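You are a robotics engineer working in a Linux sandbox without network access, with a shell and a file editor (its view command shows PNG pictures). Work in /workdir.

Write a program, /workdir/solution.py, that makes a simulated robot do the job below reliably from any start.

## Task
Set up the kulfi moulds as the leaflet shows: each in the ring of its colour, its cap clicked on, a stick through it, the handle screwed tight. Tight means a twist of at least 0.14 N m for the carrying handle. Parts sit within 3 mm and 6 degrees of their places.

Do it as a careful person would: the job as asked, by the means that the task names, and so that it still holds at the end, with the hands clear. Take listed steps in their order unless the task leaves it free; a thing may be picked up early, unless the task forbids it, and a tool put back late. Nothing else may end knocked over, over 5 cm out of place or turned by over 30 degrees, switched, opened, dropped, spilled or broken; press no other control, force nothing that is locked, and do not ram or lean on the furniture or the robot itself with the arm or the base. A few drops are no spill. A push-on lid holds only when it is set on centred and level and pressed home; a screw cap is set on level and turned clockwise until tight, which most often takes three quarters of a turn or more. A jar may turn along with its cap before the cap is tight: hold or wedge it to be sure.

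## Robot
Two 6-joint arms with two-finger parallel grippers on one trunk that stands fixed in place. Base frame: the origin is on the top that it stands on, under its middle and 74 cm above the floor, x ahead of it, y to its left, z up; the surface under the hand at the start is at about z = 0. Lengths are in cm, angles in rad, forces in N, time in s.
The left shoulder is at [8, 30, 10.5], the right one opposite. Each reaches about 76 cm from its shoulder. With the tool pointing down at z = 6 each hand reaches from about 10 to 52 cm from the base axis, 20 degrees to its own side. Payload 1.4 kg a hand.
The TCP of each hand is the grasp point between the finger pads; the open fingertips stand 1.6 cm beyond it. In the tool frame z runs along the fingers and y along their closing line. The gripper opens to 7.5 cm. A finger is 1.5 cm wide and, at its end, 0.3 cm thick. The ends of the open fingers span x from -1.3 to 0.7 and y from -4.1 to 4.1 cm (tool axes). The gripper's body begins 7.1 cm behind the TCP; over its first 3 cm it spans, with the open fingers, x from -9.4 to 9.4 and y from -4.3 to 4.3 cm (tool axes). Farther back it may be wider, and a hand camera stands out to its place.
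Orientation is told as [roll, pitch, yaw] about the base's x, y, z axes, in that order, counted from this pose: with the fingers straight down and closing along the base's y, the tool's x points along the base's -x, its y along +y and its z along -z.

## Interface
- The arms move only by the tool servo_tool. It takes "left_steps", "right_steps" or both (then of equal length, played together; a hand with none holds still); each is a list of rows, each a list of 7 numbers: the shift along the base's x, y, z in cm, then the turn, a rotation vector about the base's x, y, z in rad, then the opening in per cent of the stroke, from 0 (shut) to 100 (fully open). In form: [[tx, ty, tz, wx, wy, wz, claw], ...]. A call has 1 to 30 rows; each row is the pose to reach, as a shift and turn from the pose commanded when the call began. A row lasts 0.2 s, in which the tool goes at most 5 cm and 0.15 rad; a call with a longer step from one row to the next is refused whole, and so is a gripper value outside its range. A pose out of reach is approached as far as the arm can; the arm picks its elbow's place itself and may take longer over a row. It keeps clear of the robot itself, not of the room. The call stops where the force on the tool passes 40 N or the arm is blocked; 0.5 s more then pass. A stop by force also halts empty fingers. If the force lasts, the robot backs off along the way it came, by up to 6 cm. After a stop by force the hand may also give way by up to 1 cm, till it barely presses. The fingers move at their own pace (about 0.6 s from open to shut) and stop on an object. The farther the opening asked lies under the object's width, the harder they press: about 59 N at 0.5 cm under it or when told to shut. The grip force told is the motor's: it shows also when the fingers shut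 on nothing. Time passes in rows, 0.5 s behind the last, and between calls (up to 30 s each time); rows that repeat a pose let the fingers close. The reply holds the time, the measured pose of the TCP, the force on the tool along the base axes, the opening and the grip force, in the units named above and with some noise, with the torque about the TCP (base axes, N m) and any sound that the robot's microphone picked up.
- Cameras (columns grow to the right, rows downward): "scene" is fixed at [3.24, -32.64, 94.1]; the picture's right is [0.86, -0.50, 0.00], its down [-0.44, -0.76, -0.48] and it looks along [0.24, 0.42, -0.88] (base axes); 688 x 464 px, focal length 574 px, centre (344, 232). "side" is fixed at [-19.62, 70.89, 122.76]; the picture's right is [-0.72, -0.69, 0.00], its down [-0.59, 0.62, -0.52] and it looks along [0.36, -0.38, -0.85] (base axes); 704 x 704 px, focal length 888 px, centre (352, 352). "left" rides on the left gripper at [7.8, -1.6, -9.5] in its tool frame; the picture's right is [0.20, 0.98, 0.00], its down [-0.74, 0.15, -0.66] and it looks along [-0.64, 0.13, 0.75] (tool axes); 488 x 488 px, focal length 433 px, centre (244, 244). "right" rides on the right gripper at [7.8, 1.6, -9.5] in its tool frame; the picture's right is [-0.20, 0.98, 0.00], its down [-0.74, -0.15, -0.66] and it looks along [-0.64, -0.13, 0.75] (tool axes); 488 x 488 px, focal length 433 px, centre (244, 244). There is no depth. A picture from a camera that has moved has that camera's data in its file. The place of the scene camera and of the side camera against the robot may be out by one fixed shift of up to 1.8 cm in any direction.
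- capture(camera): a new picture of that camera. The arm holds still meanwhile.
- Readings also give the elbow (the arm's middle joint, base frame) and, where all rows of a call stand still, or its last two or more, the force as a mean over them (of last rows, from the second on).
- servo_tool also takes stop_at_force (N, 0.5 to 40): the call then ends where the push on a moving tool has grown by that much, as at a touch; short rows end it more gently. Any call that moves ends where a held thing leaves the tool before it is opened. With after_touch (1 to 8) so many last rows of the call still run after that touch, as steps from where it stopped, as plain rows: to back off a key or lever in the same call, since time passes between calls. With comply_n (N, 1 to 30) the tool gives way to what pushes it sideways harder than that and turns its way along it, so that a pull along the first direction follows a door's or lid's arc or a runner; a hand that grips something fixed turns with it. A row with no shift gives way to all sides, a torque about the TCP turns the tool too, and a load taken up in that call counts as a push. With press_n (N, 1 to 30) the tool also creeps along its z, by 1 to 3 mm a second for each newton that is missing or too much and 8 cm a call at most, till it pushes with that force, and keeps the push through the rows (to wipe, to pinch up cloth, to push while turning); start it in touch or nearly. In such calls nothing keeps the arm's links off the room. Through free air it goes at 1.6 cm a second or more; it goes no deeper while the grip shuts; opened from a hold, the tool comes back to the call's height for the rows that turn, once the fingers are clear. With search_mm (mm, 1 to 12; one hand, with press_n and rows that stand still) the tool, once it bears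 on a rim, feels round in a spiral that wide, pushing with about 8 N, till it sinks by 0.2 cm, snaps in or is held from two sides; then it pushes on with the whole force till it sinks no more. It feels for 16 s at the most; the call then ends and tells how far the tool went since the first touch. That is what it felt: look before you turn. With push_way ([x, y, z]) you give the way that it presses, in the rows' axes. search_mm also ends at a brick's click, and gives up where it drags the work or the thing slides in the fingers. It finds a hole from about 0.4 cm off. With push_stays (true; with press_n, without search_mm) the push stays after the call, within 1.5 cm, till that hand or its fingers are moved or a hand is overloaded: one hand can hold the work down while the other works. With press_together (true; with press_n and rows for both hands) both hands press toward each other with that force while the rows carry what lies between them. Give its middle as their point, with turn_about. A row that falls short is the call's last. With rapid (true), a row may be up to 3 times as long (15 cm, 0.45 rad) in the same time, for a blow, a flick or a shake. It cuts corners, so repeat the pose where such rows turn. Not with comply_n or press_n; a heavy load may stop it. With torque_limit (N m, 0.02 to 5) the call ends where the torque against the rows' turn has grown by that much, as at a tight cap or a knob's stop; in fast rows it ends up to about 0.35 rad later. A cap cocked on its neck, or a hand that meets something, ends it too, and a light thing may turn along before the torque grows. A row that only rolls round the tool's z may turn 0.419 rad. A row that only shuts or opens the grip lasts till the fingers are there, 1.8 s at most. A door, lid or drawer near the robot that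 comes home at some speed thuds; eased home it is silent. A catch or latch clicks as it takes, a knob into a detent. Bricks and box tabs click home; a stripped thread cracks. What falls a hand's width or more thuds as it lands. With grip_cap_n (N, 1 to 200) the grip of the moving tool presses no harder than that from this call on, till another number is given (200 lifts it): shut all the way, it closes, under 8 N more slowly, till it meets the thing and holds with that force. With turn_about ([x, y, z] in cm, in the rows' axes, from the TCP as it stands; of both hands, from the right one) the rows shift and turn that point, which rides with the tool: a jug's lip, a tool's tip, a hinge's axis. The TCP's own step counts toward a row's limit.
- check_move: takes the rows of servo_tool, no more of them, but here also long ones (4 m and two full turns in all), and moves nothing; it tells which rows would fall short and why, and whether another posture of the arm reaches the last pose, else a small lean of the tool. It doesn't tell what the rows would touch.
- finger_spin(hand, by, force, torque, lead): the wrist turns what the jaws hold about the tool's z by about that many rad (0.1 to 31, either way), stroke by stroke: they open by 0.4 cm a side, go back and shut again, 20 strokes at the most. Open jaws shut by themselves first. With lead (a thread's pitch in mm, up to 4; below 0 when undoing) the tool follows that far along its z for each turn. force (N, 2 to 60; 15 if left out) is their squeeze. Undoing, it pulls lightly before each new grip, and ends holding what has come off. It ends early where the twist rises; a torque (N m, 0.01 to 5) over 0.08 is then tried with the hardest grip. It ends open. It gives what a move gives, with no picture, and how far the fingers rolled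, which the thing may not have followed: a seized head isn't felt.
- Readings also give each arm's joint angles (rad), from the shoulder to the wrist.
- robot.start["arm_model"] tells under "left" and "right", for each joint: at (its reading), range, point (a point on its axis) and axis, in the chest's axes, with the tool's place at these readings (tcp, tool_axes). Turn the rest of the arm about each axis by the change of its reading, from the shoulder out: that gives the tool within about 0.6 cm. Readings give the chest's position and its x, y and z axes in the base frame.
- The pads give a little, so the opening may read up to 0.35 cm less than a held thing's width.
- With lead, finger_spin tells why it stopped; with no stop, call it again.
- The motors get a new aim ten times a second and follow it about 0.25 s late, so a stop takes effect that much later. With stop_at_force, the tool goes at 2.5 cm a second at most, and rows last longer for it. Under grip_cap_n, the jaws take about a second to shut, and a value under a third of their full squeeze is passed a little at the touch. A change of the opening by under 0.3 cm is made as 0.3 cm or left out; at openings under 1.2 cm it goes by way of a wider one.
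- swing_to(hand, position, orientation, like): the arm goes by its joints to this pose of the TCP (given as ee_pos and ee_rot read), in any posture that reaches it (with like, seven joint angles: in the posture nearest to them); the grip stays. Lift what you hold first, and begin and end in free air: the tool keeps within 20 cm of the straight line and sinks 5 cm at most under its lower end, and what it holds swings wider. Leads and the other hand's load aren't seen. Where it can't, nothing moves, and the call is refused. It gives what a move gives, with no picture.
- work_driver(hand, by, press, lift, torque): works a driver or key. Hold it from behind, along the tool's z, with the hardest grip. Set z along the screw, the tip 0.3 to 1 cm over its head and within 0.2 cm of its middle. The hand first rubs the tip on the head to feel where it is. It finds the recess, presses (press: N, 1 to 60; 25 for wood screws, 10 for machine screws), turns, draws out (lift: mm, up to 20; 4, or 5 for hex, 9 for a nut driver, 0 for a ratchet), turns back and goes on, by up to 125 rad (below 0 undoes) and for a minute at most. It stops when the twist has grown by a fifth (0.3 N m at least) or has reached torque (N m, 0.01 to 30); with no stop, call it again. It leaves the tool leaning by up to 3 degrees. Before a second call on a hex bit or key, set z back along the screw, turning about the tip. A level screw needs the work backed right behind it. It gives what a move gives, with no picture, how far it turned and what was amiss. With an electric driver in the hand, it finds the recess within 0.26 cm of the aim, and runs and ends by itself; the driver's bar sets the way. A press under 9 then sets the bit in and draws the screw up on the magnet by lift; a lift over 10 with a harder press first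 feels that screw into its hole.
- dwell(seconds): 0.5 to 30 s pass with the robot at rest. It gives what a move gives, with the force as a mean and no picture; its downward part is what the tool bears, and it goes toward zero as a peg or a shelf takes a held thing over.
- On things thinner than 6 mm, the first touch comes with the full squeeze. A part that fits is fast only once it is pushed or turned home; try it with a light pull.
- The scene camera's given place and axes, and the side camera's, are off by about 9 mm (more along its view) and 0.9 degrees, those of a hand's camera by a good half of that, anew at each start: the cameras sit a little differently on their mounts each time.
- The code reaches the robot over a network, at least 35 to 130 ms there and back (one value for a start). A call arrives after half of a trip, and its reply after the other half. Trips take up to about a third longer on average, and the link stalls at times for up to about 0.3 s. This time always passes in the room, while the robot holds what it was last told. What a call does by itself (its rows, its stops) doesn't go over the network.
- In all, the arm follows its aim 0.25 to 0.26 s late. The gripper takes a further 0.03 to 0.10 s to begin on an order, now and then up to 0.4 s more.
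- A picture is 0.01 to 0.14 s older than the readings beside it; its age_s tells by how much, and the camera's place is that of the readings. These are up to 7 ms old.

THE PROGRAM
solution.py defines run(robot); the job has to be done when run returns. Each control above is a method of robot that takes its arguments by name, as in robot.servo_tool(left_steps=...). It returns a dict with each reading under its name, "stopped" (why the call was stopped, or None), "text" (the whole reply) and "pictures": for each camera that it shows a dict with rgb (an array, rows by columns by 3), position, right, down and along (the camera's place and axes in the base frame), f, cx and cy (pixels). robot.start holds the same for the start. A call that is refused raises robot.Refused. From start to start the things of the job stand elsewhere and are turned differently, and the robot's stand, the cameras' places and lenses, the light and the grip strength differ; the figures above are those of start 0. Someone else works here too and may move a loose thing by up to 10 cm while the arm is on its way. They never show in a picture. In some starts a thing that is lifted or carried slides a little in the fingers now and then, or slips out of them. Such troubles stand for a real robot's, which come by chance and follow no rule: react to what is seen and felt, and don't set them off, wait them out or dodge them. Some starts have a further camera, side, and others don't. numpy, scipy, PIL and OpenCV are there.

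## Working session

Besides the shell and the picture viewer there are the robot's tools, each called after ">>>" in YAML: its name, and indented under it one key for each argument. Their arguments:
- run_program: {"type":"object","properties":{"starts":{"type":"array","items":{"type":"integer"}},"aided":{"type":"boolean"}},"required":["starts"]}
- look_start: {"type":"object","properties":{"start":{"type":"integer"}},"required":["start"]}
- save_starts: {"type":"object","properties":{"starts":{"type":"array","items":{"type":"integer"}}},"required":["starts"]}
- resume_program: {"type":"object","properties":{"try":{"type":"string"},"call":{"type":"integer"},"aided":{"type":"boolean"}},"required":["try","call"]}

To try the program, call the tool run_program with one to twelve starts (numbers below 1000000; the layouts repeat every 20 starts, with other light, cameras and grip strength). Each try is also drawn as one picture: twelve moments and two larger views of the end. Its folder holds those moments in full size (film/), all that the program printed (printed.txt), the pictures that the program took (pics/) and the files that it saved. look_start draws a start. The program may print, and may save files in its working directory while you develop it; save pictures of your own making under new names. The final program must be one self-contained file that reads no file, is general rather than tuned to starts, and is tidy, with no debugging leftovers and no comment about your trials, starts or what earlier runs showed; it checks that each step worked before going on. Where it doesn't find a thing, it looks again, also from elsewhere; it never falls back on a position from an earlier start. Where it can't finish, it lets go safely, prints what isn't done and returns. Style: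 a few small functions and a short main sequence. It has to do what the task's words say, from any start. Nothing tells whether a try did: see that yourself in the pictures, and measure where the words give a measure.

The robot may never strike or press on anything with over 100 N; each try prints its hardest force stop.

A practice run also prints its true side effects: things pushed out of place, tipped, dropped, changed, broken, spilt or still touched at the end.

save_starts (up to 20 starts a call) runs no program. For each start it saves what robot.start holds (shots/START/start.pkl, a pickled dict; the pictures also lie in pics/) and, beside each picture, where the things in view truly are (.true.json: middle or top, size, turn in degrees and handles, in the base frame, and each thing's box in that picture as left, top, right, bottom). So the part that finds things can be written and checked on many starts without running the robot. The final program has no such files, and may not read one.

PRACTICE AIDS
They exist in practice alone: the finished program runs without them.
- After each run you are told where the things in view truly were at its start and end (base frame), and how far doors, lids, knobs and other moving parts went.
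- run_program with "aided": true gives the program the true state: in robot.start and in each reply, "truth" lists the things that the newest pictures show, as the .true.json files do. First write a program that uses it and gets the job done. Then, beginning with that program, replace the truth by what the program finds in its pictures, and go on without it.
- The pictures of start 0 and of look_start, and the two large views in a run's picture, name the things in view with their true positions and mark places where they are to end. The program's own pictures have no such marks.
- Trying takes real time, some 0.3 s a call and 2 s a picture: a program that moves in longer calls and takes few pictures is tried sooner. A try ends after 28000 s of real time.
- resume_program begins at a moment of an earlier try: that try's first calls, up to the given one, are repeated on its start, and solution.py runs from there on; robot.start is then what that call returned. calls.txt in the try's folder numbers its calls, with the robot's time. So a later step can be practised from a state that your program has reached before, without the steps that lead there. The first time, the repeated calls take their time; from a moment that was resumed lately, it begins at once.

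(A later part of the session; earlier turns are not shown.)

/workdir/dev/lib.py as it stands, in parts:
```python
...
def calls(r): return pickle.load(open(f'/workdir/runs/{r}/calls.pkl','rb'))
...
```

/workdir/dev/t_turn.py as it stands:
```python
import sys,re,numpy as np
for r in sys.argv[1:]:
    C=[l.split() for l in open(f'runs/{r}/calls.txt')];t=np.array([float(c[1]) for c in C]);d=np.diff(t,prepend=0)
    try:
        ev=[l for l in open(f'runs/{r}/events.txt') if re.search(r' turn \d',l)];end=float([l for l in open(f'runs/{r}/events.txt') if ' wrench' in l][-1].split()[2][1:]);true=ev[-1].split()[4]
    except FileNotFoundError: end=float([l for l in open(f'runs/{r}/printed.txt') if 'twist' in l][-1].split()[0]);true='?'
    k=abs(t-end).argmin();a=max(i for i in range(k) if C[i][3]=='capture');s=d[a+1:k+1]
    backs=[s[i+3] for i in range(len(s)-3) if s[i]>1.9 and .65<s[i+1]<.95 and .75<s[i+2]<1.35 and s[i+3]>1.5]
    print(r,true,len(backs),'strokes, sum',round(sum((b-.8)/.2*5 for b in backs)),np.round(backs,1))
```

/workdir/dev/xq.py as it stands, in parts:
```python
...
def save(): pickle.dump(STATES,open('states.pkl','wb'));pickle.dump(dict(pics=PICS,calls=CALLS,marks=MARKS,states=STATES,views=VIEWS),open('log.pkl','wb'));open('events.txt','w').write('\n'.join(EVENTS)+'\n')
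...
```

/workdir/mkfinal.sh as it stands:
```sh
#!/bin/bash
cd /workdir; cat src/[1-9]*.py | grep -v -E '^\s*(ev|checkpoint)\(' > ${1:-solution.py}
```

View /workdir/runs/038_start102/film.png

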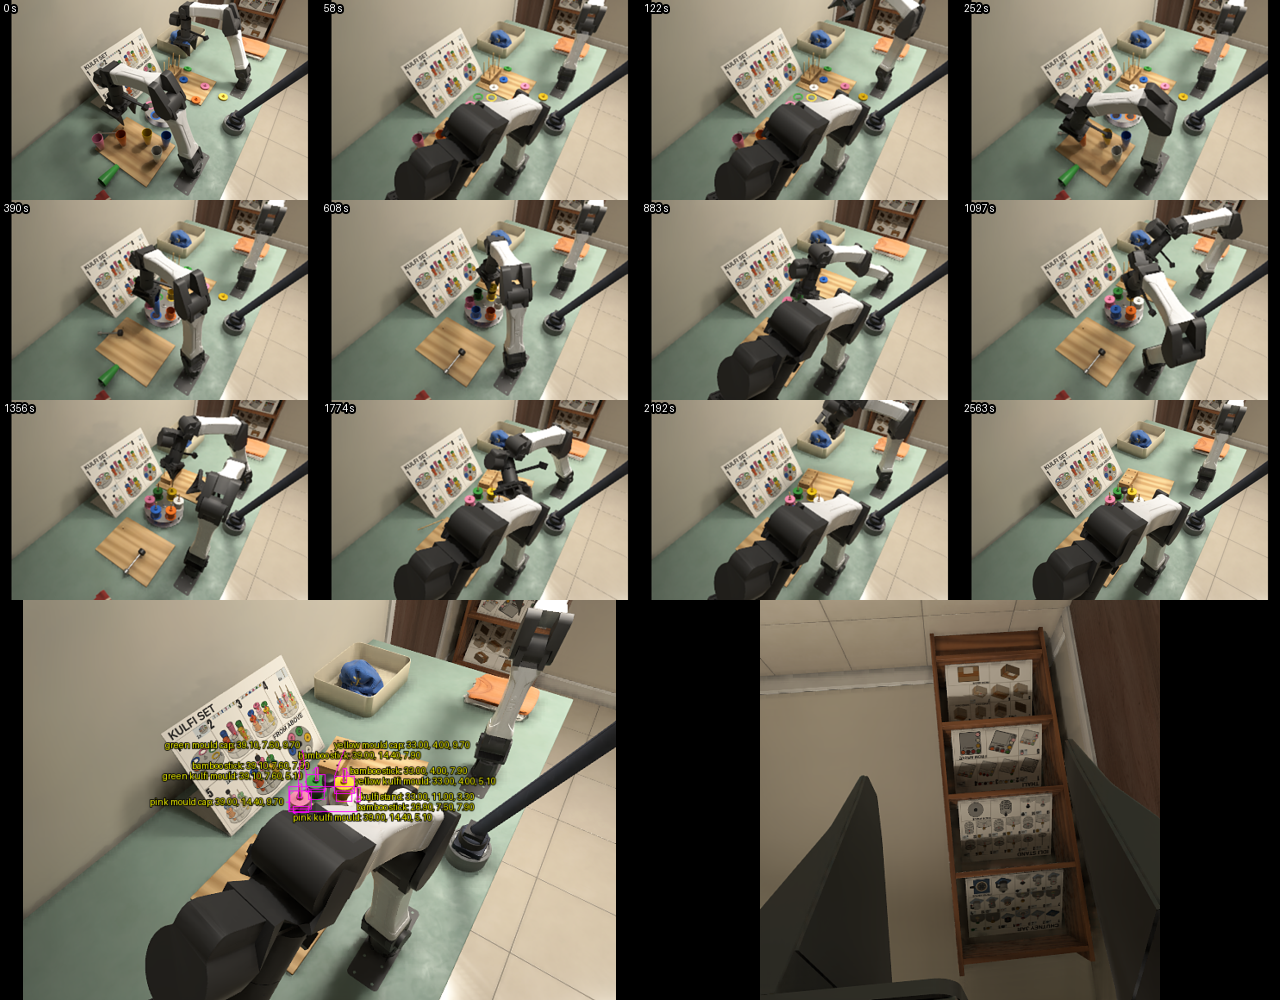

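```bash
cd /workdir; ./mkfinal.sh; python3 -c "
import ast;src=open('solution.py').read();ast.parse(src);ns={};exec(src,ns);print('ok',len(src.splitlines()))"; diff /tmp/sol035.py solution.py; grep -n -E "\bev\(|checkpoint|open\(|pickle" solution.py; grep start98 /tmp/dry_new.txt | grep -o -E "barred[^;]*"; grep -o -E "F:[^;]*" /tmp/dry_new.txt | sort | uniq -c; cp solution.py /tmp/sol039.py; rm -rf /tmp/src039; cp -r src /tmp/src039; pgrep -fa dry.py
```

```text
ok 2232
403c403,404
<         barred = np.minimum(body_gap(carried(forward(self.arm.nominal, q), bare[:-3])), reach - 4)
---
>         gripper, camera = np.split(carried(forward(self.arm.nominal, q), bare), [-3], -2)
>         barred = np.min([body_gap(gripper), body_gap(camera) + 1.5, reach - 4], 0)
1012a1014,1017
>     def grips(self, goal):
>         """A stick that leans on something leaves room under it for a deeper grip."""
>         return super().grips(goal) @ shift(0.7 * (self.lying and abs(self.pose[2, 2]) > 0.27) * UP)
> 
1144a1150,1158
>     def propped(self, guess):
>         """The poses in which a stick may lean on the stand's rim, with its outer end where a guess has it."""
>         middle, ends = pos(self.stand), apply(guess, np.outer([0, 1], STICK.length * UP)) * [1, 1, 0]
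>         foot = max(ends, key=lambda end: np.linalg.norm(end - middle))
>         foot, rim = foot + (self.floor(foot[None]) + 0.3) * UP, circle(10, 5.45, 120)[0]
>         ways = middle + rim - foot
>         able = (np.linalg.norm(ways, axis=1) < STICK.length) & (unit(ways)[:, 2] < 0.55) & ((ways * rim)[:, :2].sum(1) < 0)
>         return [standing(foot, unit(way)) for way in ways[able]]
> 
1157c1171,1173
<             for pose in self.resting(part.shape, guess):
---
>             propped = self.propped(guess) if part.shape is STICK else []
>             propped.sort(key=lambda pose: filled(views, STICK, shade, pose))
>             for pose in self.resting(part.shape, guess) + propped[-1:]:
1162a1179,1180
>             ends = apply(fit.pose, np.outer([0, 1], part.shape.length * UP))
>             fit.merit *= 0.75 if part.shape is STICK and rod(pos(self.stand) - 5 * UP, pos(self.stand) + 4 * UP, 9).gap(ends).min() < 0 else 1
1936,1938c1954,1957
<             if stuck and turned and (-hand.torque[2] > TIGHT or limit > 2 * TIGHT):
<                 return self.wrench(hand)
<             turned, limit = turned + max(angle, 20 * DEG), limit + 0.07 if stuck else TIGHT
---
>             if stuck and turned and (-hand.torque[2] > TIGHT or limit > 2 * TIGHT) and self.wrench(hand):
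>                 hand.part.tight = True
>                 return self.tell("the handle is tight")
>             turned, limit = turned + max(angle, 20 * DEG), min(limit, 2 * TIGHT) + 0.07 if stuck else TIGHT
1948c1967
<         """Gives the snug handle a last, slow and firm twist."""
---
>         """Gives the snug handle a last, slow and firm twist. Tells whether it withstands that."""
1950,1952c1969,1971
<         hand.part.tight = True
<         hand.follow(hand.inverse(shift(axis) @ turn(2, -np.arange(1, 9) * 2 * DEG) @ shift(-axis) @ hand.pose), torque_limit=0.35)
<         self.tell(f"the handle holds a twist of {-hand.torque[2]:.2f} N m")
---
>         stopped = hand.follow(hand.inverse(shift(axis) @ turn(2, -np.arange(1, 9) * 2 * DEG) @ shift(-axis) @ hand.pose), torque_limit=0.35)
>         self.tell("the last twist met its limit" if stopped else f"the last twist came to {-hand.torque[2]:.2f} N m")
>         return stopped or -hand.torque[2] > TIGHT
```

>>> run_program:
  starts: [113,114,115,116,117,118,119,120,122,123]

```text
start 113: the program ran to its end; ended at 1698 s after 917 calls; force stops 0; side effects: none; picture: runs/039_start113/film.png
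truly, at the start (base frame, cm): kulfi stand middle [28.0, 21.0, 3.3], turned -90.0 degrees; yellow kulfi mould middle [39.4, 52.3, 5.3], turned -92.0 degrees; bamboo stick middle [35.7, 1.5, 7.7], turned 90.0 degrees; green kulfi mould middle [26.0, 57.8, 4.4], turned 24.0 degrees; bamboo stick middle [35.7, -3.5, 7.7], turned 90.0 degrees; bamboo stick middle [35.7, -8.5, 7.7], turned 90.0 degrees; blue kulfi mould middle [37.4, 38.4, 5.3], turned -65.0 degrees; bamboo stick middle [39.7, 1.5, 7.7], turned 90.0 degrees; orange kulfi mould middle [23.0, 37.2, 5.3], turned -18.0 degrees; bamboo stick middle [39.7, -3.5, 7.7], turned 90.0 degrees; white kulfi mould middle [18.2, 51.1, 5.3], turned -4.0 degrees; bamboo stick middle [39.7, -8.5, 7.7], turned 90.0 degrees; yellow mould cap middle [13.0, -14.6, 1.5], turned -117.0 degrees; green mould cap middle [30.7, -14.2, 1.9], turned 112.0 degrees; pink mould cap middle [9.8, -1.3, 1.0], turned -94.0 degrees; blue mould cap middle [27.0, -5.9, 1.9], turned 52.0 degrees
truly, at the end (base frame, cm): kulfi stand middle [28.0, 21.0, 3.3], turned -90.0 degrees; yellow kulfi mould middle [28.0, 14.0, 5.1], turned -132.0 degrees; bamboo stick middle [22.0, 24.7, 7.8], turned 122.0 degrees; green kulfi mould middle [34.1, 17.5, 5.1], turned -56.0 degrees; bamboo stick middle [28.0, 28.1, 7.9], turned 91.0 degrees; pink kulfi mould middle [34.0, 24.5, 5.1], turned 54.0 degrees; bamboo stick middle [34.0, 24.5, 7.9], turned 92.0 degrees; blue kulfi mould middle [28.0, 28.0, 5.1], turned -62.0 degrees; bamboo stick middle [22.0, 17.6, 7.9], turned 140.0 degrees; orange kulfi mould middle [21.9, 24.6, 5.1], turned -18.0 degrees; bamboo stick middle [28.1, 14.0, 7.9], turned 89.0 degrees; white kulfi mould middle [21.9, 17.5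, 5.1], turned -80.0 degrees; bamboo stick middle [34.1, 17.5, 7.9], turned 90.0 degrees; yellow mould cap middle [28.0, 14.0, 9.7], turned -28.0 degrees; green mould cap middle [34.1, 17.5, 9.7], turned 106.0 degrees; pink mould cap middle [34.0, 24.5, 9.7], turned 155.0 degrees
  238 s: the green mould is in its place
  278 s: the blue mould is in its place
  319 s: the white mould is in its place
  366 s: the yellow mould is in its place
  406 s: the pink mould is in its place
  447 s: the orange mould is in its place
  568 s: the orange cap is in its place
  615 s: the blue cap is in its place
  660 s: the yellow cap is in its place
  711 s: the green cap is in its place
  756 s: the pink cap is in its place
  799 s: the white cap is in its place
  906 s: the orange stick is in its place
  969 s: the white stick is in its place
 1032 s: the blue stick is in its place
 1105 s: the yellow stick is in its place
 1160 s: the pink stick is in its place
 1221 s: the green stick is in its place
 1399 s: the handle is in its place
 1629 s: the last twist met its limit
 1629 s: the handle is tight
The kulfi set is put together.

start 114: the program ran to its end; ended at 1957 s after 1063 calls; force stops 0; side effects: none; picture: runs/039_start114/film.png
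truly, at the start (base frame, cm): kulfi stand middle [33.0, 11.0, 3.3], turned -90.0 degrees; yellow kulfi mould middle [18.9, 19.3, 1.7], turned -177.0 degrees; bamboo stick middle [40.7, -8.5, 7.7], turned 90.0 degrees; green kulfi mould middle [19.7, 41.9, 5.3], turned 95.0 degrees; bamboo stick middle [40.7, -13.5, 7.7], turned 90.0 degrees; pink kulfi mould middle [52.1, 37.5, 1.8], turned 98.0 degrees; bamboo stick middle [40.7, -18.5, 7.7], turned 90.0 degrees; blue kulfi mould middle [36.8, 35.8, 5.3], turned -93.0 degrees; bamboo stick middle [44.7, -8.5, 7.7], turned 90.0 degrees; orange kulfi mould middle [40.2, 43.1, 5.3], turned 128.0 degrees; bamboo stick middle [44.7, -13.5, 7.7], turned 90.0 degrees; white kulfi mould middle [31.4, 49.2, 4.4], turned -30.0 degrees; bamboo stick middle [44.7, -18.5, 7.7], turned 90.0 degrees; yellow mould cap middle [12.4, -6.3, 1.0], turned 93.0 degrees; green mould cap middle [33.7, -24.0, 1.9], turned 80.0 degrees; pink mould cap middle [11.7, -15.8, 1.0], turned 18.0 degrees
truly, at the end (base frame, cm): kulfi stand middle [32.4, 11.4, 3.3], turned -99.0 degrees; yellow kulfi mould middle [31.2, 4.6, 5.1], turned -115.0 degrees; bamboo stick middle [26.9, 16.0, 7.8], turned 80.0 degrees; green kulfi mould middle [37.9, 7.0, 5.1], turned -12.0 degrees; bamboo stick middle [33.4, 18.3, 7.9], turned 79.0 degrees; pink kulfi mould middle [38.8, 14.0, 5.1], turned 8.0 degrees; bamboo stick middle [25.9, 9.0, 7.9], turned 89.0 degrees; blue kulfi mould middle [33.5, 18.4, 5.1], turned -101.0 degrees; bamboo stick middle [38.9, 13.9, 7.9], turned 80.0 degrees; orange kulfi mould middle [26.9, 15.9, 5.1], turned 117.0 degrees; bamboo stick middle [37.9, 7.0, 7.9], turned 76.0 degrees; white kulfi mould middle [25.9,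 9.0, 5.1], turned -144.0 degrees; bamboo stick middle [31.2, 4.6, 7.9], turned 81.0 degrees; yellow mould cap middle [31.2, 4.6, 9.7], turned 155.0 degrees; green mould cap middle [37.9, 7.0, 9.7], turned 102.0 degrees; pink mould cap middle [38.8, 14.0, 9.7], turned 89.0 degrees
  250 s: the blue mould is in its place
  295 s: the white mould is in its place
  344 s: the green mould is in its place
  386 s: the orange mould is in its place
  458 s: the pink mould is in its place
  561 s: the yellow mould is in its place
  730 s: the blue cap is in its place
  785 s: the yellow cap is in its place
  832 s: the pink cap is in its place
  877 s: the orange cap is in its place
  937 s: the white cap is in its place
  999 s: the green cap is in its place
 1097 s: the orange stick is in its place
 1159 s: the blue stick is in its place
 1224 s: the white stick is in its place
 1285 s: the yellow stick is in its place
 1347 s: the green stick is in its place
 1413 s: the pink stick is in its place
 1471 s: the green cap is set upright
 1660 s: the handle is in its place
 1921 s: the last twist met its limit
 1921 s: the handle is tight
The kulfi set is put together.

start 115: the program ran to its end; ended at 2609 s after 1252 calls; force stops 0; side effects: none; picture: runs/039_start115/film.png
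truly, at the start (base frame, cm): kulfi stand middle [28.0, 16.0, 3.3], turned -90.0 degrees; yellow kulfi mould middle [30.4, 41.5, 5.3], turned -178.0 degrees; bamboo stick middle [35.7, -3.5, 7.7], turned 90.0 degrees; green kulfi mould middle [15.2, 43.0, 5.3], turned 37.0 degrees; bamboo stick middle [35.7, -8.5, 7.7], turned 90.0 degrees; pink kulfi mould middle [38.0, 38.0, 5.3], turned 155.0 degrees; bamboo stick middle [35.7, -13.5, 7.7], turned 90.0 degrees; blue kulfi mould middle [27.2, 30.8, 5.3], turned -24.0 degrees; bamboo stick middle [39.7, -3.5, 7.7], turned 90.0 degrees; orange kulfi mould middle [37.5, 51.3, 5.3], turned -22.0 degrees; bamboo stick middle [39.7, -8.5, 7.7], turned 90.0 degrees; white kulfi mould middle [18.0, 53.9, 4.4], turned 16.0 degrees; yellow mould cap middle [12.4, -16.7, 1.8], turned 57.0 degrees; green mould cap middle [35.5, -18.6, 1.9], turned -5.0 degrees; pink mould cap middle [13.5, -8.1, 1.9], turned 17.0 degrees; blue mould cap middle [29.1, -8.3, 1.9], turned -138.0 degrees
truly, at the end (base frame, cm): kulfi stand middle [28.0, 16.0, 3.3], turned -90.0 degrees; yellow kulfi mould middle [28.0, 9.1, 5.1], turned 165.0 degrees; bamboo stick middle [22.0, 19.4, 7.9], turned 91.0 degrees; green kulfi mould middle [34.0, 12.5, 5.1], turned -105.0 degrees; bamboo stick middle [21.8, 12.4, 7.9], turned 90.0 degrees; pink kulfi mould middle [34.1, 19.5, 5.1], turned 154.0 degrees; bamboo stick middle [28.0, 9.1, 7.9], turned 79.0 degrees; blue kulfi mould middle [28.0, 22.9, 5.1], turned -27.0 degrees; bamboo stick middle [27.9, 22.9, 7.8], turned 156.0 degrees; orange kulfi mould middle [22.0, 19.5, 5.1], turned -54.0 degrees; bamboo stick middle [34.1, 19.5, 7.9], turned 90.0 degrees; white kulfi mould middle [21.8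, 12.5, 5.1], turned -75.0 degrees; bamboo stick middle [34.0, 12.5, 7.9], turned 93.0 degrees; yellow mould cap middle [28.0, 9.1, 9.7], turned -159.0 degrees; green mould cap middle [34.0, 12.5, 9.7], turned -6.0 degrees; pink mould cap middle [34.1, 19.5, 9.7], turned 19.0 degrees
  267 s: the pink mould is in its place
  312 s: the yellow mould is in its place
  351 s: the blue mould is in its place
  400 s: the white mould is in its place
  446 s: the orange mould is in its place
  486 s: the green mould is in its place
  614 s: the orange cap is in its place
  656 s: the white cap is in its place
  716 s: the green cap is in its place
  755 s: the pink cap is in its place
  796 s: the blue cap is in its place
  907 s: the yellow cap doesn't go in
  981 s: the yellow cap is in its place
 1088 s: the orange stick is in its place
 1156 s: the blue stick is in its place
 1225 s: the white stick is in its place
 1299 s: the pink stick is in its place
 1385 s: the yellow stick is in its place
 1446 s: the green stick is in its place
 1646 s: the handle is in its place
 1671 s: mishap: the left hand hasn't got the handle
 1849 s: mishap: the left hand hasn't got the handle
 1966 s: mishap: the handle isn't where it was
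 2060 s: mishap: the handle isn't where it was
 2151 s: mishap: the handle isn't where it was
 2239 s: mishap: the handle isn't where it was
 2324 s: mishap: the handle isn't where it was
 2413 s: mishap: the handle isn't where it was
 2500 s: mishap: the handle isn't where it was
 2598 s: mishap: the handle isn't where it was
 2609 s: stopped: not every handle could be put in its place
Not done: handle

start 116: the program ran to its end; ended at 1887 s after 1034 calls; force stops 0; side effects: none; picture: runs/039_start116/film.png
truly, at the start (base frame, cm): kulfi stand middle [31.7, 11.4, 3.3], turned 10.0 degrees; yellow kulfi mould middle [32.6, 30.5, 5.3], turned 81.0 degrees; bamboo stick middle [40.7, -8.5, 7.7], turned 90.0 degrees; green kulfi mould middle [26.0, 36.9, 5.3], turned -88.0 degrees; bamboo stick middle [40.7, -13.5, 7.7], turned 90.0 degrees; pink kulfi mould middle [43.7, 45.7, 5.3], turned -178.0 degrees; bamboo stick middle [40.7, -18.5, 7.7], turned 90.0 degrees; blue kulfi mould middle [18.1, 28.7, 5.3], turned -38.0 degrees; bamboo stick middle [44.7, -8.5, 7.7], turned 90.0 degrees; orange kulfi mould middle [40.6, 39.3, 5.3], turned 22.0 degrees; bamboo stick middle [44.7, -13.5, 7.7], turned 90.0 degrees; white kulfi mould middle [35.2, 52.7, 1.8], turned 160.0 degrees; bamboo stick middle [44.7, -18.5, 7.7], turned 90.0 degrees; yellow mould cap middle [22.8, -25.1, 1.7], turned -113.0 degrees; green mould cap middle [35.8, -25.1, 1.7], turned 169.0 degrees; pink mould cap middle [7.3, -15.0, 1.0], turned -168.0 degrees
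truly, at the end (base frame, cm): kulfi stand middle [31.7, 11.4, 3.3], turned 10.0 degrees; yellow kulfi mould middle [38.6, 12.7, 5.1], turned 79.0 degrees; bamboo stick middle [27.2, 16.8, 7.9], turned 89.0 degrees; green kulfi mould middle [34.1, 18.0, 5.1], turned -129.0 degrees; bamboo stick middle [34.0, 17.9, 7.9], turned 85.0 degrees; pink kulfi mould middle [27.2, 16.8, 5.1], turned -178.0 degrees; bamboo stick middle [29.2, 4.8, 7.9], turned 135.0 degrees; blue kulfi mould middle [24.8, 10.2, 5.1], turned -129.0 degrees; bamboo stick middle [24.8, 10.2, 7.9], turned 92.0 degrees; orange kulfi mould middle [29.2, 4.8, 5.1], turned 23.0 degrees; bamboo stick middle [38.5, 12.7, 7.9], turned 87.0 degrees; white kulfi mould middle [36.1, 6.0, 5.1], turned 84.0 degrees; bamboo stick middle [36.0, 6.1, 7.8], turned 88.0 degrees; yellow mould cap middle [38.6, 12.7, 9.7], turned -173.0 degrees; green mould cap middle [34.1, 18.0, 9.7], turned 1.0 degrees; pink mould cap middle [27.2, 16.8, 9.7], turned -38.0 degrees
  243 s: the yellow mould is in its place
  285 s: the green mould is in its place
  326 s: the pink mould is in its place
  367 s: the orange mould is in its place
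  408 s: the blue mould is in its place
  495 s: the white mould is in its place
  574 s: the orange cap is in its place
  624 s: the pink cap is in its place
  675 s: the white cap is in its place
  752 s: the blue cap is in its place
  838 s: the green cap is in its place
  923 s: the yellow cap is in its place
 1018 s: the pink stick is in its place
 1076 s: the blue stick is in its place
 1131 s: the green stick is in its place
 1199 s: the white stick doesn't go in
 1253 s: the orange stick is in its place
 1321 s: the yellow stick doesn't go in
 1413 s: the white stick is in its place
 1484 s: the yellow stick is in its place
 1605 s: the handle is in its place
 1846 s: the last twist met its limit
 1846 s: the handle is tight
The kulfi set is put together.

start 117: the program ran to its end; ended at 1864 s after 961 calls; force stops 0; side effects: none; picture: runs/039_start117/film.png
truly, at the start (base frame, cm): kulfi stand middle [34.9, 15.3, 3.3], turned 99.0 degrees; yellow kulfi mould middle [16.4, 28.4, 4.4], turned -97.0 degrees; bamboo stick middle [40.7, -3.5, 7.7], turned 90.0 degrees; green kulfi mould middle [13.1, 42.7, 1.7], turned 81.0 degrees; bamboo stick middle [40.7, -8.5, 7.7], turned 90.0 degrees; pink kulfi mould middle [37.9, 32.3, 5.3], turned 88.0 degrees; bamboo stick middle [40.7, -13.5, 7.7], turned 90.0 degrees; blue kulfi mould middle [44.3, 46.7, 5.3], turned 154.0 degrees; bamboo stick middle [44.7, -3.5, 7.7], turned 90.0 degrees; orange kulfi mould middle [24.7, 38.1, 5.3], turned 170.0 degrees; bamboo stick middle [44.7, -8.5, 7.7], turned 90.0 degrees; white kulfi mould middle [30.1, 51.8, 5.3], turned 134.0 degrees; bamboo stick middle [44.7, -13.5, 7.7], turned 90.0 degrees; yellow mould cap middle [5.9,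 -15.2, 1.0], turned -44.0 degrees; green mould cap middle [30.7, -20.0, 1.7], turned -73.0 degrees; pink mould cap middle [21.7, -8.5, 1.9], turned 90.0 degrees
truly, at the end (base frame, cm): kulfi stand middle [34.9, 15.3, 3.3], turned 99.0 degrees; yellow kulfi mould middle [33.8, 22.2, 5.1], turned -127.0 degrees; bamboo stick middle [28.3, 17.7, 7.9], turned 95.0 degrees; green kulfi mould middle [28.3, 17.7, 5.1], turned -85.0 degrees; bamboo stick middle [29.5, 10.9, 7.9], turned 92.0 degrees; pink kulfi mould middle [29.5, 10.8, 5.1], turned 86.0 degrees; bamboo stick middle [36.0, 8.4, 7.9], turned 110.0 degrees; blue kulfi mould middle [36.0, 8.4, 5.1], turned 156.0 degrees; bamboo stick middle [33.7, 22.1, 7.9], turned 156.0 degrees; orange kulfi mould middle [41.4, 12.8, 5.1], turned 173.0 degrees; bamboo stick middle [40.4, 19.6, 7.9], turned 91.0 degrees; white kulfi mould middle [40.3, 19.6, 5.1], turned 133.0 degrees; bamboo stick middle [41.4, 12.8, 7.9], turned 88.0 degrees; yellow mould cap middle [33.8, 22.2, 9.7], turned 56.0 degrees; green mould cap middle [28.3, 17.7, 9.7], turned -166.0 degrees; pink mould cap middle [29.5, 10.8, 9.7], turned 90.0 degrees
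  254 s: the pink mould is in its place
  298 s: the white mould is in its place
  342 s: the blue mould is in its place
  384 s: the orange mould is in its place
  417 s: the yellow mould is in its place
  500 s: the green mould is in its place
  596 s: the pink cap is in its place
  641 s: the white cap is in its place
  659 s: the left arm was stopped: stopped in row 5 (left hand): the held thing left the tool; the commanded pose is now the measured one
  659 s: mishap: the left hand hasn't got the orange cap
  778 s: the orange cap is in its place
  821 s: the yellow cap is in its place
  872 s: the blue cap is in its place
  969 s: the green cap is in its place
 1088 s: the green stick is in its place
 1150 s: the yellow stick is in its place
 1213 s: the pink stick is in its place
 1274 s: the blue stick is in its place
 1343 s: the white stick is in its place
 1405 s: the orange stick is in its place
 1560 s: the handle is in its place
 1820 s: the last twist met its limit
 1820 s: the handle is tight
The kulfi set is put together.

start 118: the program ran to its end; ended at 1805 s after 926 calls; force stops 0; side effects: none; picture: runs/039_start118/film.png
truly, at the start (base frame, cm): kulfi stand middle [27.5, 26.2, 3.3], turned -88.0 degrees; yellow kulfi mould middle [24.6, 43.8, 5.3], turned 23.0 degrees; bamboo stick middle [35.7, 6.5, 7.7], turned 90.0 degrees; green kulfi mould middle [13.7, 60.6, 5.3], turned -73.0 degrees; bamboo stick middle [35.7, 1.5, 7.7], turned 90.0 degrees; pink kulfi mould middle [35.0, 65.8, 1.8], turned 172.0 degrees; bamboo stick middle [35.7, -3.5, 7.7], turned 90.0 degrees; blue kulfi mould middle [14.5, 46.6, 5.3], turned 78.0 degrees; bamboo stick middle [39.7, 6.5, 7.7], turned 90.0 degrees; orange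 kulfi mould middle [31.8, 43.7, 5.3], turned -80.0 degrees; bamboo stick middle [39.7, 1.5, 7.7], turned 90.0 degrees; white kulfi mould middle [20.3, 57.9, 5.3], turned 180.0 degrees; bamboo stick middle [39.7, -3.5, 7.7], turned 90.0 degrees; yellow mould cap middle [8.8, -8.3, 1.0], turned -108.0 degrees; green mould cap middle [21.1, 8.6, 1.9], turned 94.0 degrees; pink mould cap middle [13.4, 1.4, 1.9], turned -33.0 degrees
truly, at the end (base frame, cm): kulfi stand middle [27.6, 26.2, 3.3], turned -90.0 degrees; yellow kulfi mould middle [27.6, 19.2, 5.1], turned 20.0 degrees; bamboo stick middle [21.5, 29.7, 7.9], turned 151.0 degrees; green kulfi mould middle [33.7, 22.7, 5.1], turned 175.0 degrees; bamboo stick middle [27.5, 33.1, 7.9], turned 91.0 degrees; pink kulfi mould middle [33.7, 29.7, 5.1], turned -26.0 degrees; bamboo stick middle [33.8, 29.7, 7.9], turned 89.0 degrees; blue kulfi mould middle [27.5, 33.2, 5.1], turned 7.0 degrees; bamboo stick middle [21.7, 22.7, 7.9], turned 170.0 degrees; orange kulfi mould middle [21.5, 29.6, 5.1], turned -82.0 degrees; bamboo stick middle [27.6, 19.2, 7.9], turned 90.0 degrees; white kulfi mould middle [21.6, 22.7, 5.1], turned 39.0 degrees; bamboo stick middle [33.7, 22.6, 7.9], turned 87.0 degrees; yellow mould cap middle [27.6, 19.2, 9.7], turned -9.0 degrees; green mould cap middle [33.7, 22.7, 9.7], turned 96.0 degrees; pink mould cap middle [33.7, 29.7, 9.7], turned -35.0 degrees
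  248 s: the yellow mould is in its place
  293 s: the blue mould is in its place
  332 s: the orange mould is in its place
  377 s: the green mould is in its place
  421 s: the white mould is in its place
  497 s: the pink mould is in its place
  621 s: the orange cap is in its place
  657 s: the green cap is in its place
  695 s: the yellow cap is in its place
  733 s: the pink cap is in its place
  771 s: the white cap is in its place
  819 s: the blue cap is in its place
  935 s: the orange stick is in its place
 1003 s: the white stick is in its place
 1068 s: the blue stick is in its place
 1135 s: the yellow stick is in its place
 1196 s: the pink stick is in its place
 1254 s: the green stick is in its place
 1461 s: the handle is in its place
 1736 s: the last twist met its limit
 1736 s: the handle is tight
The kulfi set is put together.

start 119: the program ran to its end; ended at 1810 s after 1033 calls; force stops 0; side effects: none; picture: runs/039_start119/film.png
truly, at the start (base frame, cm): kulfi stand middle [28.2, 15.9, 3.3], turned -89.0 degrees; yellow kulfi mould middle [38.1, 39.1, 5.3], turned -40.0 degrees; bamboo stick middle [35.7, -3.5, 7.7], turned 90.0 degrees; green kulfi mould middle [15.2, 41.5, 5.3], turned -170.0 degrees; bamboo stick middle [35.7, -8.5, 7.7], turned 90.0 degrees; pink kulfi mould middle [30.4, 30.7, 5.3], turned 142.0 degrees; bamboo stick middle [35.7, -13.5, 7.7], turned 90.0 degrees; blue kulfi mould middle [41.0, 48.4, 5.3], turned -149.0 degrees; bamboo stick middle [39.7, -3.5, 7.7], turned 90.0 degrees; orange kulfi mould middle [31.6, 50.4, 5.3], turned 46.0 degrees; bamboo stick middle [39.7, -8.5, 7.7], turned 90.0 degrees; white kulfi mould middle [22.5, 42.6, 5.3], turned 63.0 degrees; bamboo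 stick middle [39.7, -13.5, 7.7], turned 90.0 degrees; yellow mould cap middle [16.7, -16.1, 1.9], turned 90.0 degrees; green mould cap middle [30.3, -18.8, 1.9], turned 48.0 degrees; pink mould cap middle [12.1, -6.8, 1.7], turned 32.0 degrees
truly, at the end (base frame, cm): kulfi stand middle [28.1, 16.0, 3.3], turned -89.0 degrees; yellow kulfi mould middle [28.2, 9.1, 5.1], turned -36.0 degrees; bamboo stick middle [22.0, 19.5, 7.9], turned 91.0 degrees; green kulfi mould middle [34.3, 12.6, 5.1], turned 41.0 degrees; bamboo stick middle [22.1, 12.4, 7.9], turned 90.0 degrees; pink kulfi mould middle [34.1, 19.5, 5.1], turned 143.0 degrees; bamboo stick middle [28.2, 9.0, 7.9], turned 100.0 degrees; blue kulfi mould middle [28.1, 23.0, 5.1], turned 160.0 degrees; bamboo stick middle [28.0, 23.0, 7.9], turned 163.0 degrees; orange kulfi mould middle [22.0, 19.5, 5.1], turned 0.0 degrees; bamboo stick middle [34.1, 19.5, 7.9], turned 150.0 degrees; white kulfi mould middle [22.0, 12.4, 5.1], turned -26.0 degrees; bamboo stick middle [34.3, 12.7, 7.9], turned 90.0 degrees; yellow mould cap middle [28.2, 9.1, 9.7], turned 161.0 degrees; green mould cap middle [34.3, 12.6, 9.7], turned 45.0 degrees; pink mould cap middle [34.1, 19.5, 9.7], turned -18.0 degrees
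  234 s: the yellow mould is in its place
  283 s: the pink mould is in its place
  325 s: the blue mould is in its place
  366 s: the white mould is in its place
  406 s: the orange mould is in its place
  453 s: the green mould is in its place
  561 s: the white cap is in its place
  604 s: the yellow cap is in its place
  668 s: the pink cap is in its place
  716 s: the orange cap is in its place
  804 s: the blue cap is in its place
  888 s: the green cap is in its place
  973 s: the orange stick is in its place
 1037 s: the blue stick is in its place
 1100 s: the white stick is in its place
 1161 s: the pink stick is in its place
 1221 s: the yellow stick is in its place
 1284 s: the green stick is in its place
 1344 s: the left arm was stopped: stopped in row 4 (left hand): the held thing left the tool; the commanded pose is now the measured one
 1344 s: mishap: the left hand hasn't got the handle
 1479 s: the handle is in its place
 1770 s: the last twist met its limit
 1770 s: the handle is tight
The kulfi set is put together.

start 120: the program ran to its end; ended at 1973 s after 993 calls; force stops 0; side effects: none; picture: runs/039_start120/film.png
truly, at the start (base frame, cm): kulfi stand middle [33.0, 21.0, 3.3], turned -90.0 degrees; yellow kulfi mould middle [29.4, 38.2, 5.3], turned -112.0 degrees; bamboo stick middle [40.7, 1.5, 7.7], turned 90.0 degrees; green kulfi mould middle [13.4, 55.9, 1.7], turned -94.0 degrees; bamboo stick middle [40.7, -3.5, 7.7], turned 90.0 degrees; pink kulfi mould middle [42.9, 55.9, 5.3], turned -45.0 degrees; bamboo stick middle [40.7, -8.5, 7.7], turned 90.0 degrees; blue kulfi mould middle [21.4, 40.7, 5.3], turned 90.0 degrees; bamboo stick middle [44.7, 1.5, 7.7], turned 90.0 degrees; orange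 kulfi mould middle [37.6, 48.6, 5.3], turned 76.0 degrees; bamboo stick middle [44.7, -3.5, 7.7], turned 90.0 degrees; white kulfi mould middle [21.0, 47.2, 5.3], turned -135.0 degrees; bamboo stick middle [44.7, -8.5, 7.7], turned 90.0 degrees; yellow mould cap middle [7.6, -13.7, 1.0], turned 6.0 degrees; green mould cap middle [47.5, -15.4, 1.4], turned -58.0 degrees; pink mould cap middle [21.7, -3.5, 1.9], turned 90.0 degrees
truly, at the end (base frame, cm): kulfi stand middle [32.9, 21.2, 3.3], turned -89.0 degrees; yellow kulfi mould middle [33.0, 14.2, 5.1], turned -109.0 degrees; bamboo stick middle [26.9, 24.6, 7.9], turned 91.0 degrees; green kulfi mould middle [39.1, 17.8, 5.1], turned 105.0 degrees; bamboo stick middle [32.9, 28.1, 7.9], turned 89.0 degrees; pink kulfi mould middle [38.9, 24.8, 5.1], turned -43.0 degrees; bamboo stick middle [39.1, 17.9, 7.9], turned 88.0 degrees; blue kulfi mould middle [32.8, 28.1, 5.1], turned 22.0 degrees; bamboo stick middle [26.9, 17.6, 7.9], turned 149.0 degrees; orange kulfi mould middle [26.9, 24.6, 5.1], turned 78.0 degrees; bamboo stick middle [33.1, 14.3, 7.9], turned 88.0 degrees; white kulfi mould middle [26.9, 17.6, 5.1], turned 114.0 degrees; bamboo stick middle [38.9, 24.8, 7.9], turned 65.0 degrees; yellow mould cap middle [33.0, 14.2, 9.7], turned 96.0 degrees; green mould cap middle [39.1, 17.8, 9.7], turned 132.0 degrees; pink mould cap middle [38.9, 24.8, 9.7], turned 91.0 degrees
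  255 s: the pink mould is in its place
  296 s: the yellow mould is in its place
  334 s: the orange mould is in its place
  374 s: the blue mould is in its place
  416 s: the white mould is in its place
  477 s: the green mould is in its place
  586 s: the yellow cap is in its place
  624 s: the pink cap is in its place
  679 s: the orange cap is in its place
  737 s: the blue cap is in its place
  829 s: the white cap is in its place
  938 s: the green cap is in its place
 1055 s: the orange stick is in its place
 1118 s: the white stick is in its place
 1177 s: the blue stick is in its place
 1233 s: the yellow stick is in its place
 1264 s: mishap: the stick is caught
 1303 s: mishap: the stick is caught
 1312 s: mishap: no clear way for the arm
 1323 s: mishap: the pink stick isn't where it was
 1397 s: the green stick is in its place
 1468 s: the pink stick is in its place
 1690 s: the handle is in its place
 1925 s: the last twist met its limit
 1925 s: the handle is tight
The kulfi set is put together.

start 122: the program ran to its end; ended at 1740 s after 927 calls; force stops 0; side effects: none; picture: runs/039_start122/film.png
truly, at the start (base frame, cm): kulfi stand middle [33.0, 11.0, 3.3], turned -90.0 degrees; yellow kulfi mould middle [28.8, 30.5, 5.3], turned 90.0 degrees; bamboo stick middle [42.1, -8.7, 7.7], turned 92.0 degrees; green kulfi mould middle [32.7, 50.9, 1.7], turned 0.0 degrees; bamboo stick middle [42.3, -13.7, 7.7], turned 92.0 degrees; pink kulfi mould middle [44.3, 44.3, 5.3], turned 40.0 degrees; bamboo stick middle [42.4, -18.7, 7.7], turned 92.0 degrees; blue kulfi mould middle [21.3, 27.0, 5.3], turned -16.0 degrees; bamboo stick middle [46.1, -8.6, 7.7], turned 92.0 degrees; orange kulfi mould middle [37.5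, 37.4, 5.3], turned 4.0 degrees; bamboo stick middle [46.3, -13.6, 7.7], turned 92.0 degrees; white kulfi mould middle [20.6, 34.9, 5.3], turned 158.0 degrees; bamboo stick middle [46.4, -18.6, 7.7], turned 92.0 degrees; yellow mould cap middle [11.6, -15.9, 1.0], turned 173.0 degrees; green mould cap middle [39.3, -25.5, 1.7], turned 97.0 degrees; pink mould cap middle [23.3, -17.0, 1.9], turned 161.0 degrees
truly, at the end (base frame, cm): kulfi stand middle [33.1, 11.1, 3.3], turned -91.0 degrees; yellow kulfi mould middle [33.0, 4.0, 5.1], turned 89.0 degrees; bamboo stick middle [27.1, 14.8, 7.9], turned 90.0 degrees; green kulfi mould middle [39.1, 7.5, 5.1], turned -132.0 degrees; bamboo stick middle [33.2, 18.0, 7.9], turned 95.0 degrees; pink kulfi mould middle [39.2, 14.4, 5.1], turned 40.0 degrees; bamboo stick middle [27.0, 7.8, 7.9], turned 95.0 degrees; blue kulfi mould middle [33.2, 18.1, 5.1], turned -18.0 degrees; bamboo stick middle [39.2, 14.4, 7.9], turned 91.0 degrees; orange kulfi mould middle [27.1, 14.8, 5.1], turned 3.0 degrees; bamboo stick middle [33.0, 4.0, 7.9], turned 91.0 degrees; white kulfi mould middle [27.0, 7.6, 5.1], turned 45.0 degrees; bamboo stick middle [39.1, 7.5, 7.9], turned 91.0 degrees; yellow mould cap middle [33.0, 4.0, 9.7], turned -90.0 degrees; green mould cap middle [39.1, 7.5, 9.7], turned 54.0 degrees; pink mould cap middle [39.2, 14.4, 9.7], turned 161.0 degrees
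  228 s: the pink mould is in its place
  267 s: the orange mould is in its place
  304 s: the yellow mould is in its place
  349 s: the white mould is in its place
  394 s: the blue mould is in its place
  486 s: the green mould is in its place
  592 s: the yellow cap is in its place
  630 s: the orange cap is in its place
  669 s: the pink cap is in its place
  730 s: the green cap is in its place
  785 s: the white cap is in its place
  863 s: the blue cap is in its place
  969 s: the orange stick is in its place
 1029 s: the blue stick is in its place
 1092 s: the white stick is in its place
 1151 s: the green stick is in its place
 1214 s: the yellow stick is in its place
 1283 s: the pink stick is in its place
 1457 s: the handle is in its place
 1704 s: the last twist met its limit
 1704 s: the handle is tight
The kulfi set is put together.

start 123: the program ran to its end; ended at 1768 s after 941 calls; force stops 0; side effects: none; picture: runs/039_start123/film.png
truly, at the start (base frame, cm): kulfi stand middle [28.0, 16.0, 3.3], turned -90.0 degrees; yellow kulfi mould middle [39.6, 37.0, 5.3], turned 13.0 degrees; bamboo stick middle [35.5, -4.0, 7.7], turned 86.0 degrees; green kulfi mould middle [20.8, 57.6, 1.8], turned 8.0 degrees; bamboo stick middle [35.1, -9.0, 7.7], turned 86.0 degrees; pink kulfi mould middle [21.8, 32.0, 5.3], turned -168.0 degrees; bamboo stick middle [34.8, -14.0, 7.7], turned 86.0 degrees; blue kulfi mould middle [19.3, 39.4, 5.3], turned 37.0 degrees; bamboo stick middle [39.5, -4.3, 7.7], turned 86.0 degrees; orange kulfi mould middle [35.5, 51.3, 5.3], turned 16.0 degrees; bamboo stick middle [39.1, -9.3, 7.7], turned 86.0 degrees; white kulfi mould middle [12.8, 49.7, 5.3], turned -5.0 degrees; bamboo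 stick middle [38.8, -14.3, 7.7], turned 86.0 degrees; yellow mould cap middle [13.4, -19.1, 1.6], turned 14.0 degrees; green mould cap middle [27.4, -18.2, 1.9], turned 15.0 degrees; pink mould cap middle [18.1, -8.2, 1.9], turned 90.0 degrees
truly, at the end (base frame, cm): kulfi stand middle [28.1, 16.5, 3.3], turned -91.0 degrees; yellow kulfi mould middle [28.0, 9.5, 5.1], turned 11.0 degrees; bamboo stick middle [22.2, 20.0, 7.9], turned 106.0 degrees; green kulfi mould middle [34.2, 12.9, 5.1], turned -110.0 degrees; bamboo stick middle [22.0, 13.0, 7.9], turned 89.0 degrees; pink kulfi mould middle [34.3, 19.8, 5.1], turned 130.0 degrees; bamboo stick middle [27.9, 9.5, 7.9], turned 88.0 degrees; blue kulfi mould middle [28.2, 23.4, 5.1], turned -46.0 degrees; bamboo stick middle [28.3, 23.4, 7.9], turned 157.0 degrees; orange kulfi mould middle [22.1, 20.1, 5.1], turned -27.0 degrees; bamboo stick middle [34.2, 19.8, 7.9], turned 150.0 degrees; white kulfi mould middle [22.0, 13.1, 5.1], turned -129.0 degrees; bamboo stick middle [34.1, 12.9, 7.9], turned 80.0 degrees; yellow mould cap middle [28.0, 9.5, 9.7], turned 173.0 degrees; green mould cap middle [34.2, 12.9, 9.7], turned 13.0 degrees; pink mould cap middle [34.3, 19.8, 9.7], turned 88.0 degrees
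  216 s: the yellow mould is in its place
  260 s: the white mould is in its place
  306 s: the blue mould is in its place
  366 s: the pink mould is in its place
  405 s: the orange mould is in its place
  485 s: the green mould is in its place
  603 s: the pink cap is in its place
  642 s: the blue cap is in its place
  682 s: the orange cap is in its place
  722 s: the white cap is in its place
  796 s: the yellow cap is in its place
  859 s: the green cap is in its place
  962 s: the orange stick is in its place
 1035 s: the blue stick is in its place
 1099 s: the white stick is in its place
 1158 s: the pink stick is in its place
 1220 s: the yellow stick is in its place
 1279 s: the green stick is in its place
 1436 s: the handle is in its place
 1698 s: the last twist met its limit
 1698 s: the handle is tight
The kulfi set is put together.
```

```bash
cd /workdir; timeout 60 python3 dev/t_turn.py 039_start113 039_start114 039_start116 039_start117 039_start118 039_start119 039_start120 039_start122 039_start123 2>&1 | cut -c1-200; cat > /tmp/m.py <<'EOF'
import glob
from PIL import Image, ImageDraw
def pictures(R):
    caps=[l.split() for l in open(f'/workdir/runs/{R}/calls.txt') if 'capture' in l]
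    fs=sorted(glob.glob(f'/workdir/runs/{R}/pics/*.png'),key=lambda f:int(f.split('/')[-1].split('_')[0]))[-len(caps):]
    return [(float(c[1]),f) for c,f in zip(caps,fs)]
def sheet(items,out,n,s):
    im=Image.new('RGB',(n*s,(len(items)+n-1)//n*s))
    for k,(t,f) in enumerate(items):
        a=Image.open(f).convert('RGB').resize((s,s));ImageDraw.Draw(a).text((4,4),str(t),fill='red');im.paste(a,(k%n*s,k//n*s))
    im.save(out)
sheet([(f'{s} t{t}',f) for s in (113,114,116,117,118,119,120,122,123) for t,f in pictures(f'039_start{s}')[-2:]],'/workdir/v/ends.png',6,300)
P=[x for x in pictures('039_start115') if 1625<x[0]<1970]
print([(t,f[-9:]) for t,f in P])
pick=P[:6]+P[6:-6:max(1,(len(P)-12)//12)][:12]+P[-6:]
sheet(pick,'/workdir/v/f115.png',6,300)
EOF
python3 /tmp/m.py; grep -E "^[0-9]+ 16[4-8][0-9]\." runs/039_start115/calls.txt
```

```text
039_start113 ? 13 strokes, sum 1540 [5.9 5.8 5.9 5.8 5.8 5.9 5.7 5.8 5.8 5.8 5.8 5.8 2.2]
039_start114 ? 12 strokes, sum 1490 [6.  6.1 6.  6.  6.  5.9 6.  6.  5.8 6.1 5.9 3.4]
039_start116 ? 11 strokes, sum 1428 [6.2 6.2 5.7 6.  6.4 6.5 6.  6.5 6.  6.4 4. ]
039_start117 ? 8 strokes, sum 1092 [6.2 6.4 6.5 6.4 6.4 6.4 6.2 5.6]
039_start118 ? 14 strokes, sum 1552 [5.5 5.4 5.4 5.5 5.4 5.4 5.  5.4 5.5 5.4 5.4 5.4 5.4 3.2]
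039_start119 ? 14 strokes, sum 1908 [6.2 1.6 6.4 6.4 6.4 6.2 6.4 6.4 9.  6.3 6.1 6.3 7.5 6.3]
039_start120 ? 12 strokes, sum 1555 [5.3 6.1 6.2 6.2 6.2 6.2 6.1 6.2 6.2 6.2 6.2 4.7]
039_start122 ? 12 strokes, sum 1528 [6.2 6.2 6.2 6.1 6.2 6.2 6.2 6.2 6.2 6.2 6.2 2.6]
039_start123 ? 13 strokes, sum 1538 [6.  3.2 5.9 6.  6.1 6.1 6.  6.  6.  6.  6.2 5.9 2.5]
[(1627.5, 'right.png'), (1640.1, 'right.png'), (1646.7, 'right.png'), (1685.5, '_left.png'), (1688.6, '_left.png'), (1697.6, '_left.png'), (1717.7, 'right.png'), (1721.6, 'right.png'), (1725.7, 'right.png'), (1728.6, 'right.png'), (1743.9, 'right.png'), (1747.5, 'right.png'), (1758.8, 'right.png'), (1761.4, 'right.png'), (1765.6, 'right.png'), (1775.7, '_left.png'), (1780.5, '_left.png'), (1785.6, '_left.png'), (1789.6, '_left.png'), (1797.7, '_left.png'), (1818.6, 'right.png'), (1821.0, 'right.png'), (1824.0, 'right.png'), (1826.6, 'right.png'), (1842.2, '_left.png'), (1844.2, '_left.png'), (1863.3, '_left.png'), (1867.7, '_left.png'), (1872.5, '_left.png'), (1886.8, 'right.png'), (1889.5, 'right.png'), (1892.6, 'right.png'), (1903.5, 'right.png'), (1907.7, 'right.png'), (1911.9, 'right.png'), (1915.1, 'right.png'), (1918.3, 'right.png'), (1930.9, '_left.png'), (1937.5, '_left.png'), (1940.1, '_left.png'), (1945.3, '_left.png'), (1949.3, '_left.png'), (1966.6, '_left.png')]
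911 1640.0 s servo_tool
912 1640.1 s capture
913 1646.5 s servo_tool
914 1646.7 s capture
915 1654.6 s servo_tool
916 1657.4 s servo_tool
917 1661.3 s servo_tool
918 1662.2 s servo_tool
919 1663.3 s servo_tool
920 1669.4 s servo_tool
921 1671.3 s servo_tool
922 1672.1 s servo_tool
923 1673.2 s servo_tool
924 1675.2 s servo_tool
925 1680.5 s servo_tool
926 1685.4 s servo_tool
927 1685.5 s capture
928 1688.5 s servo_tool
929 1688.6 s capture
```

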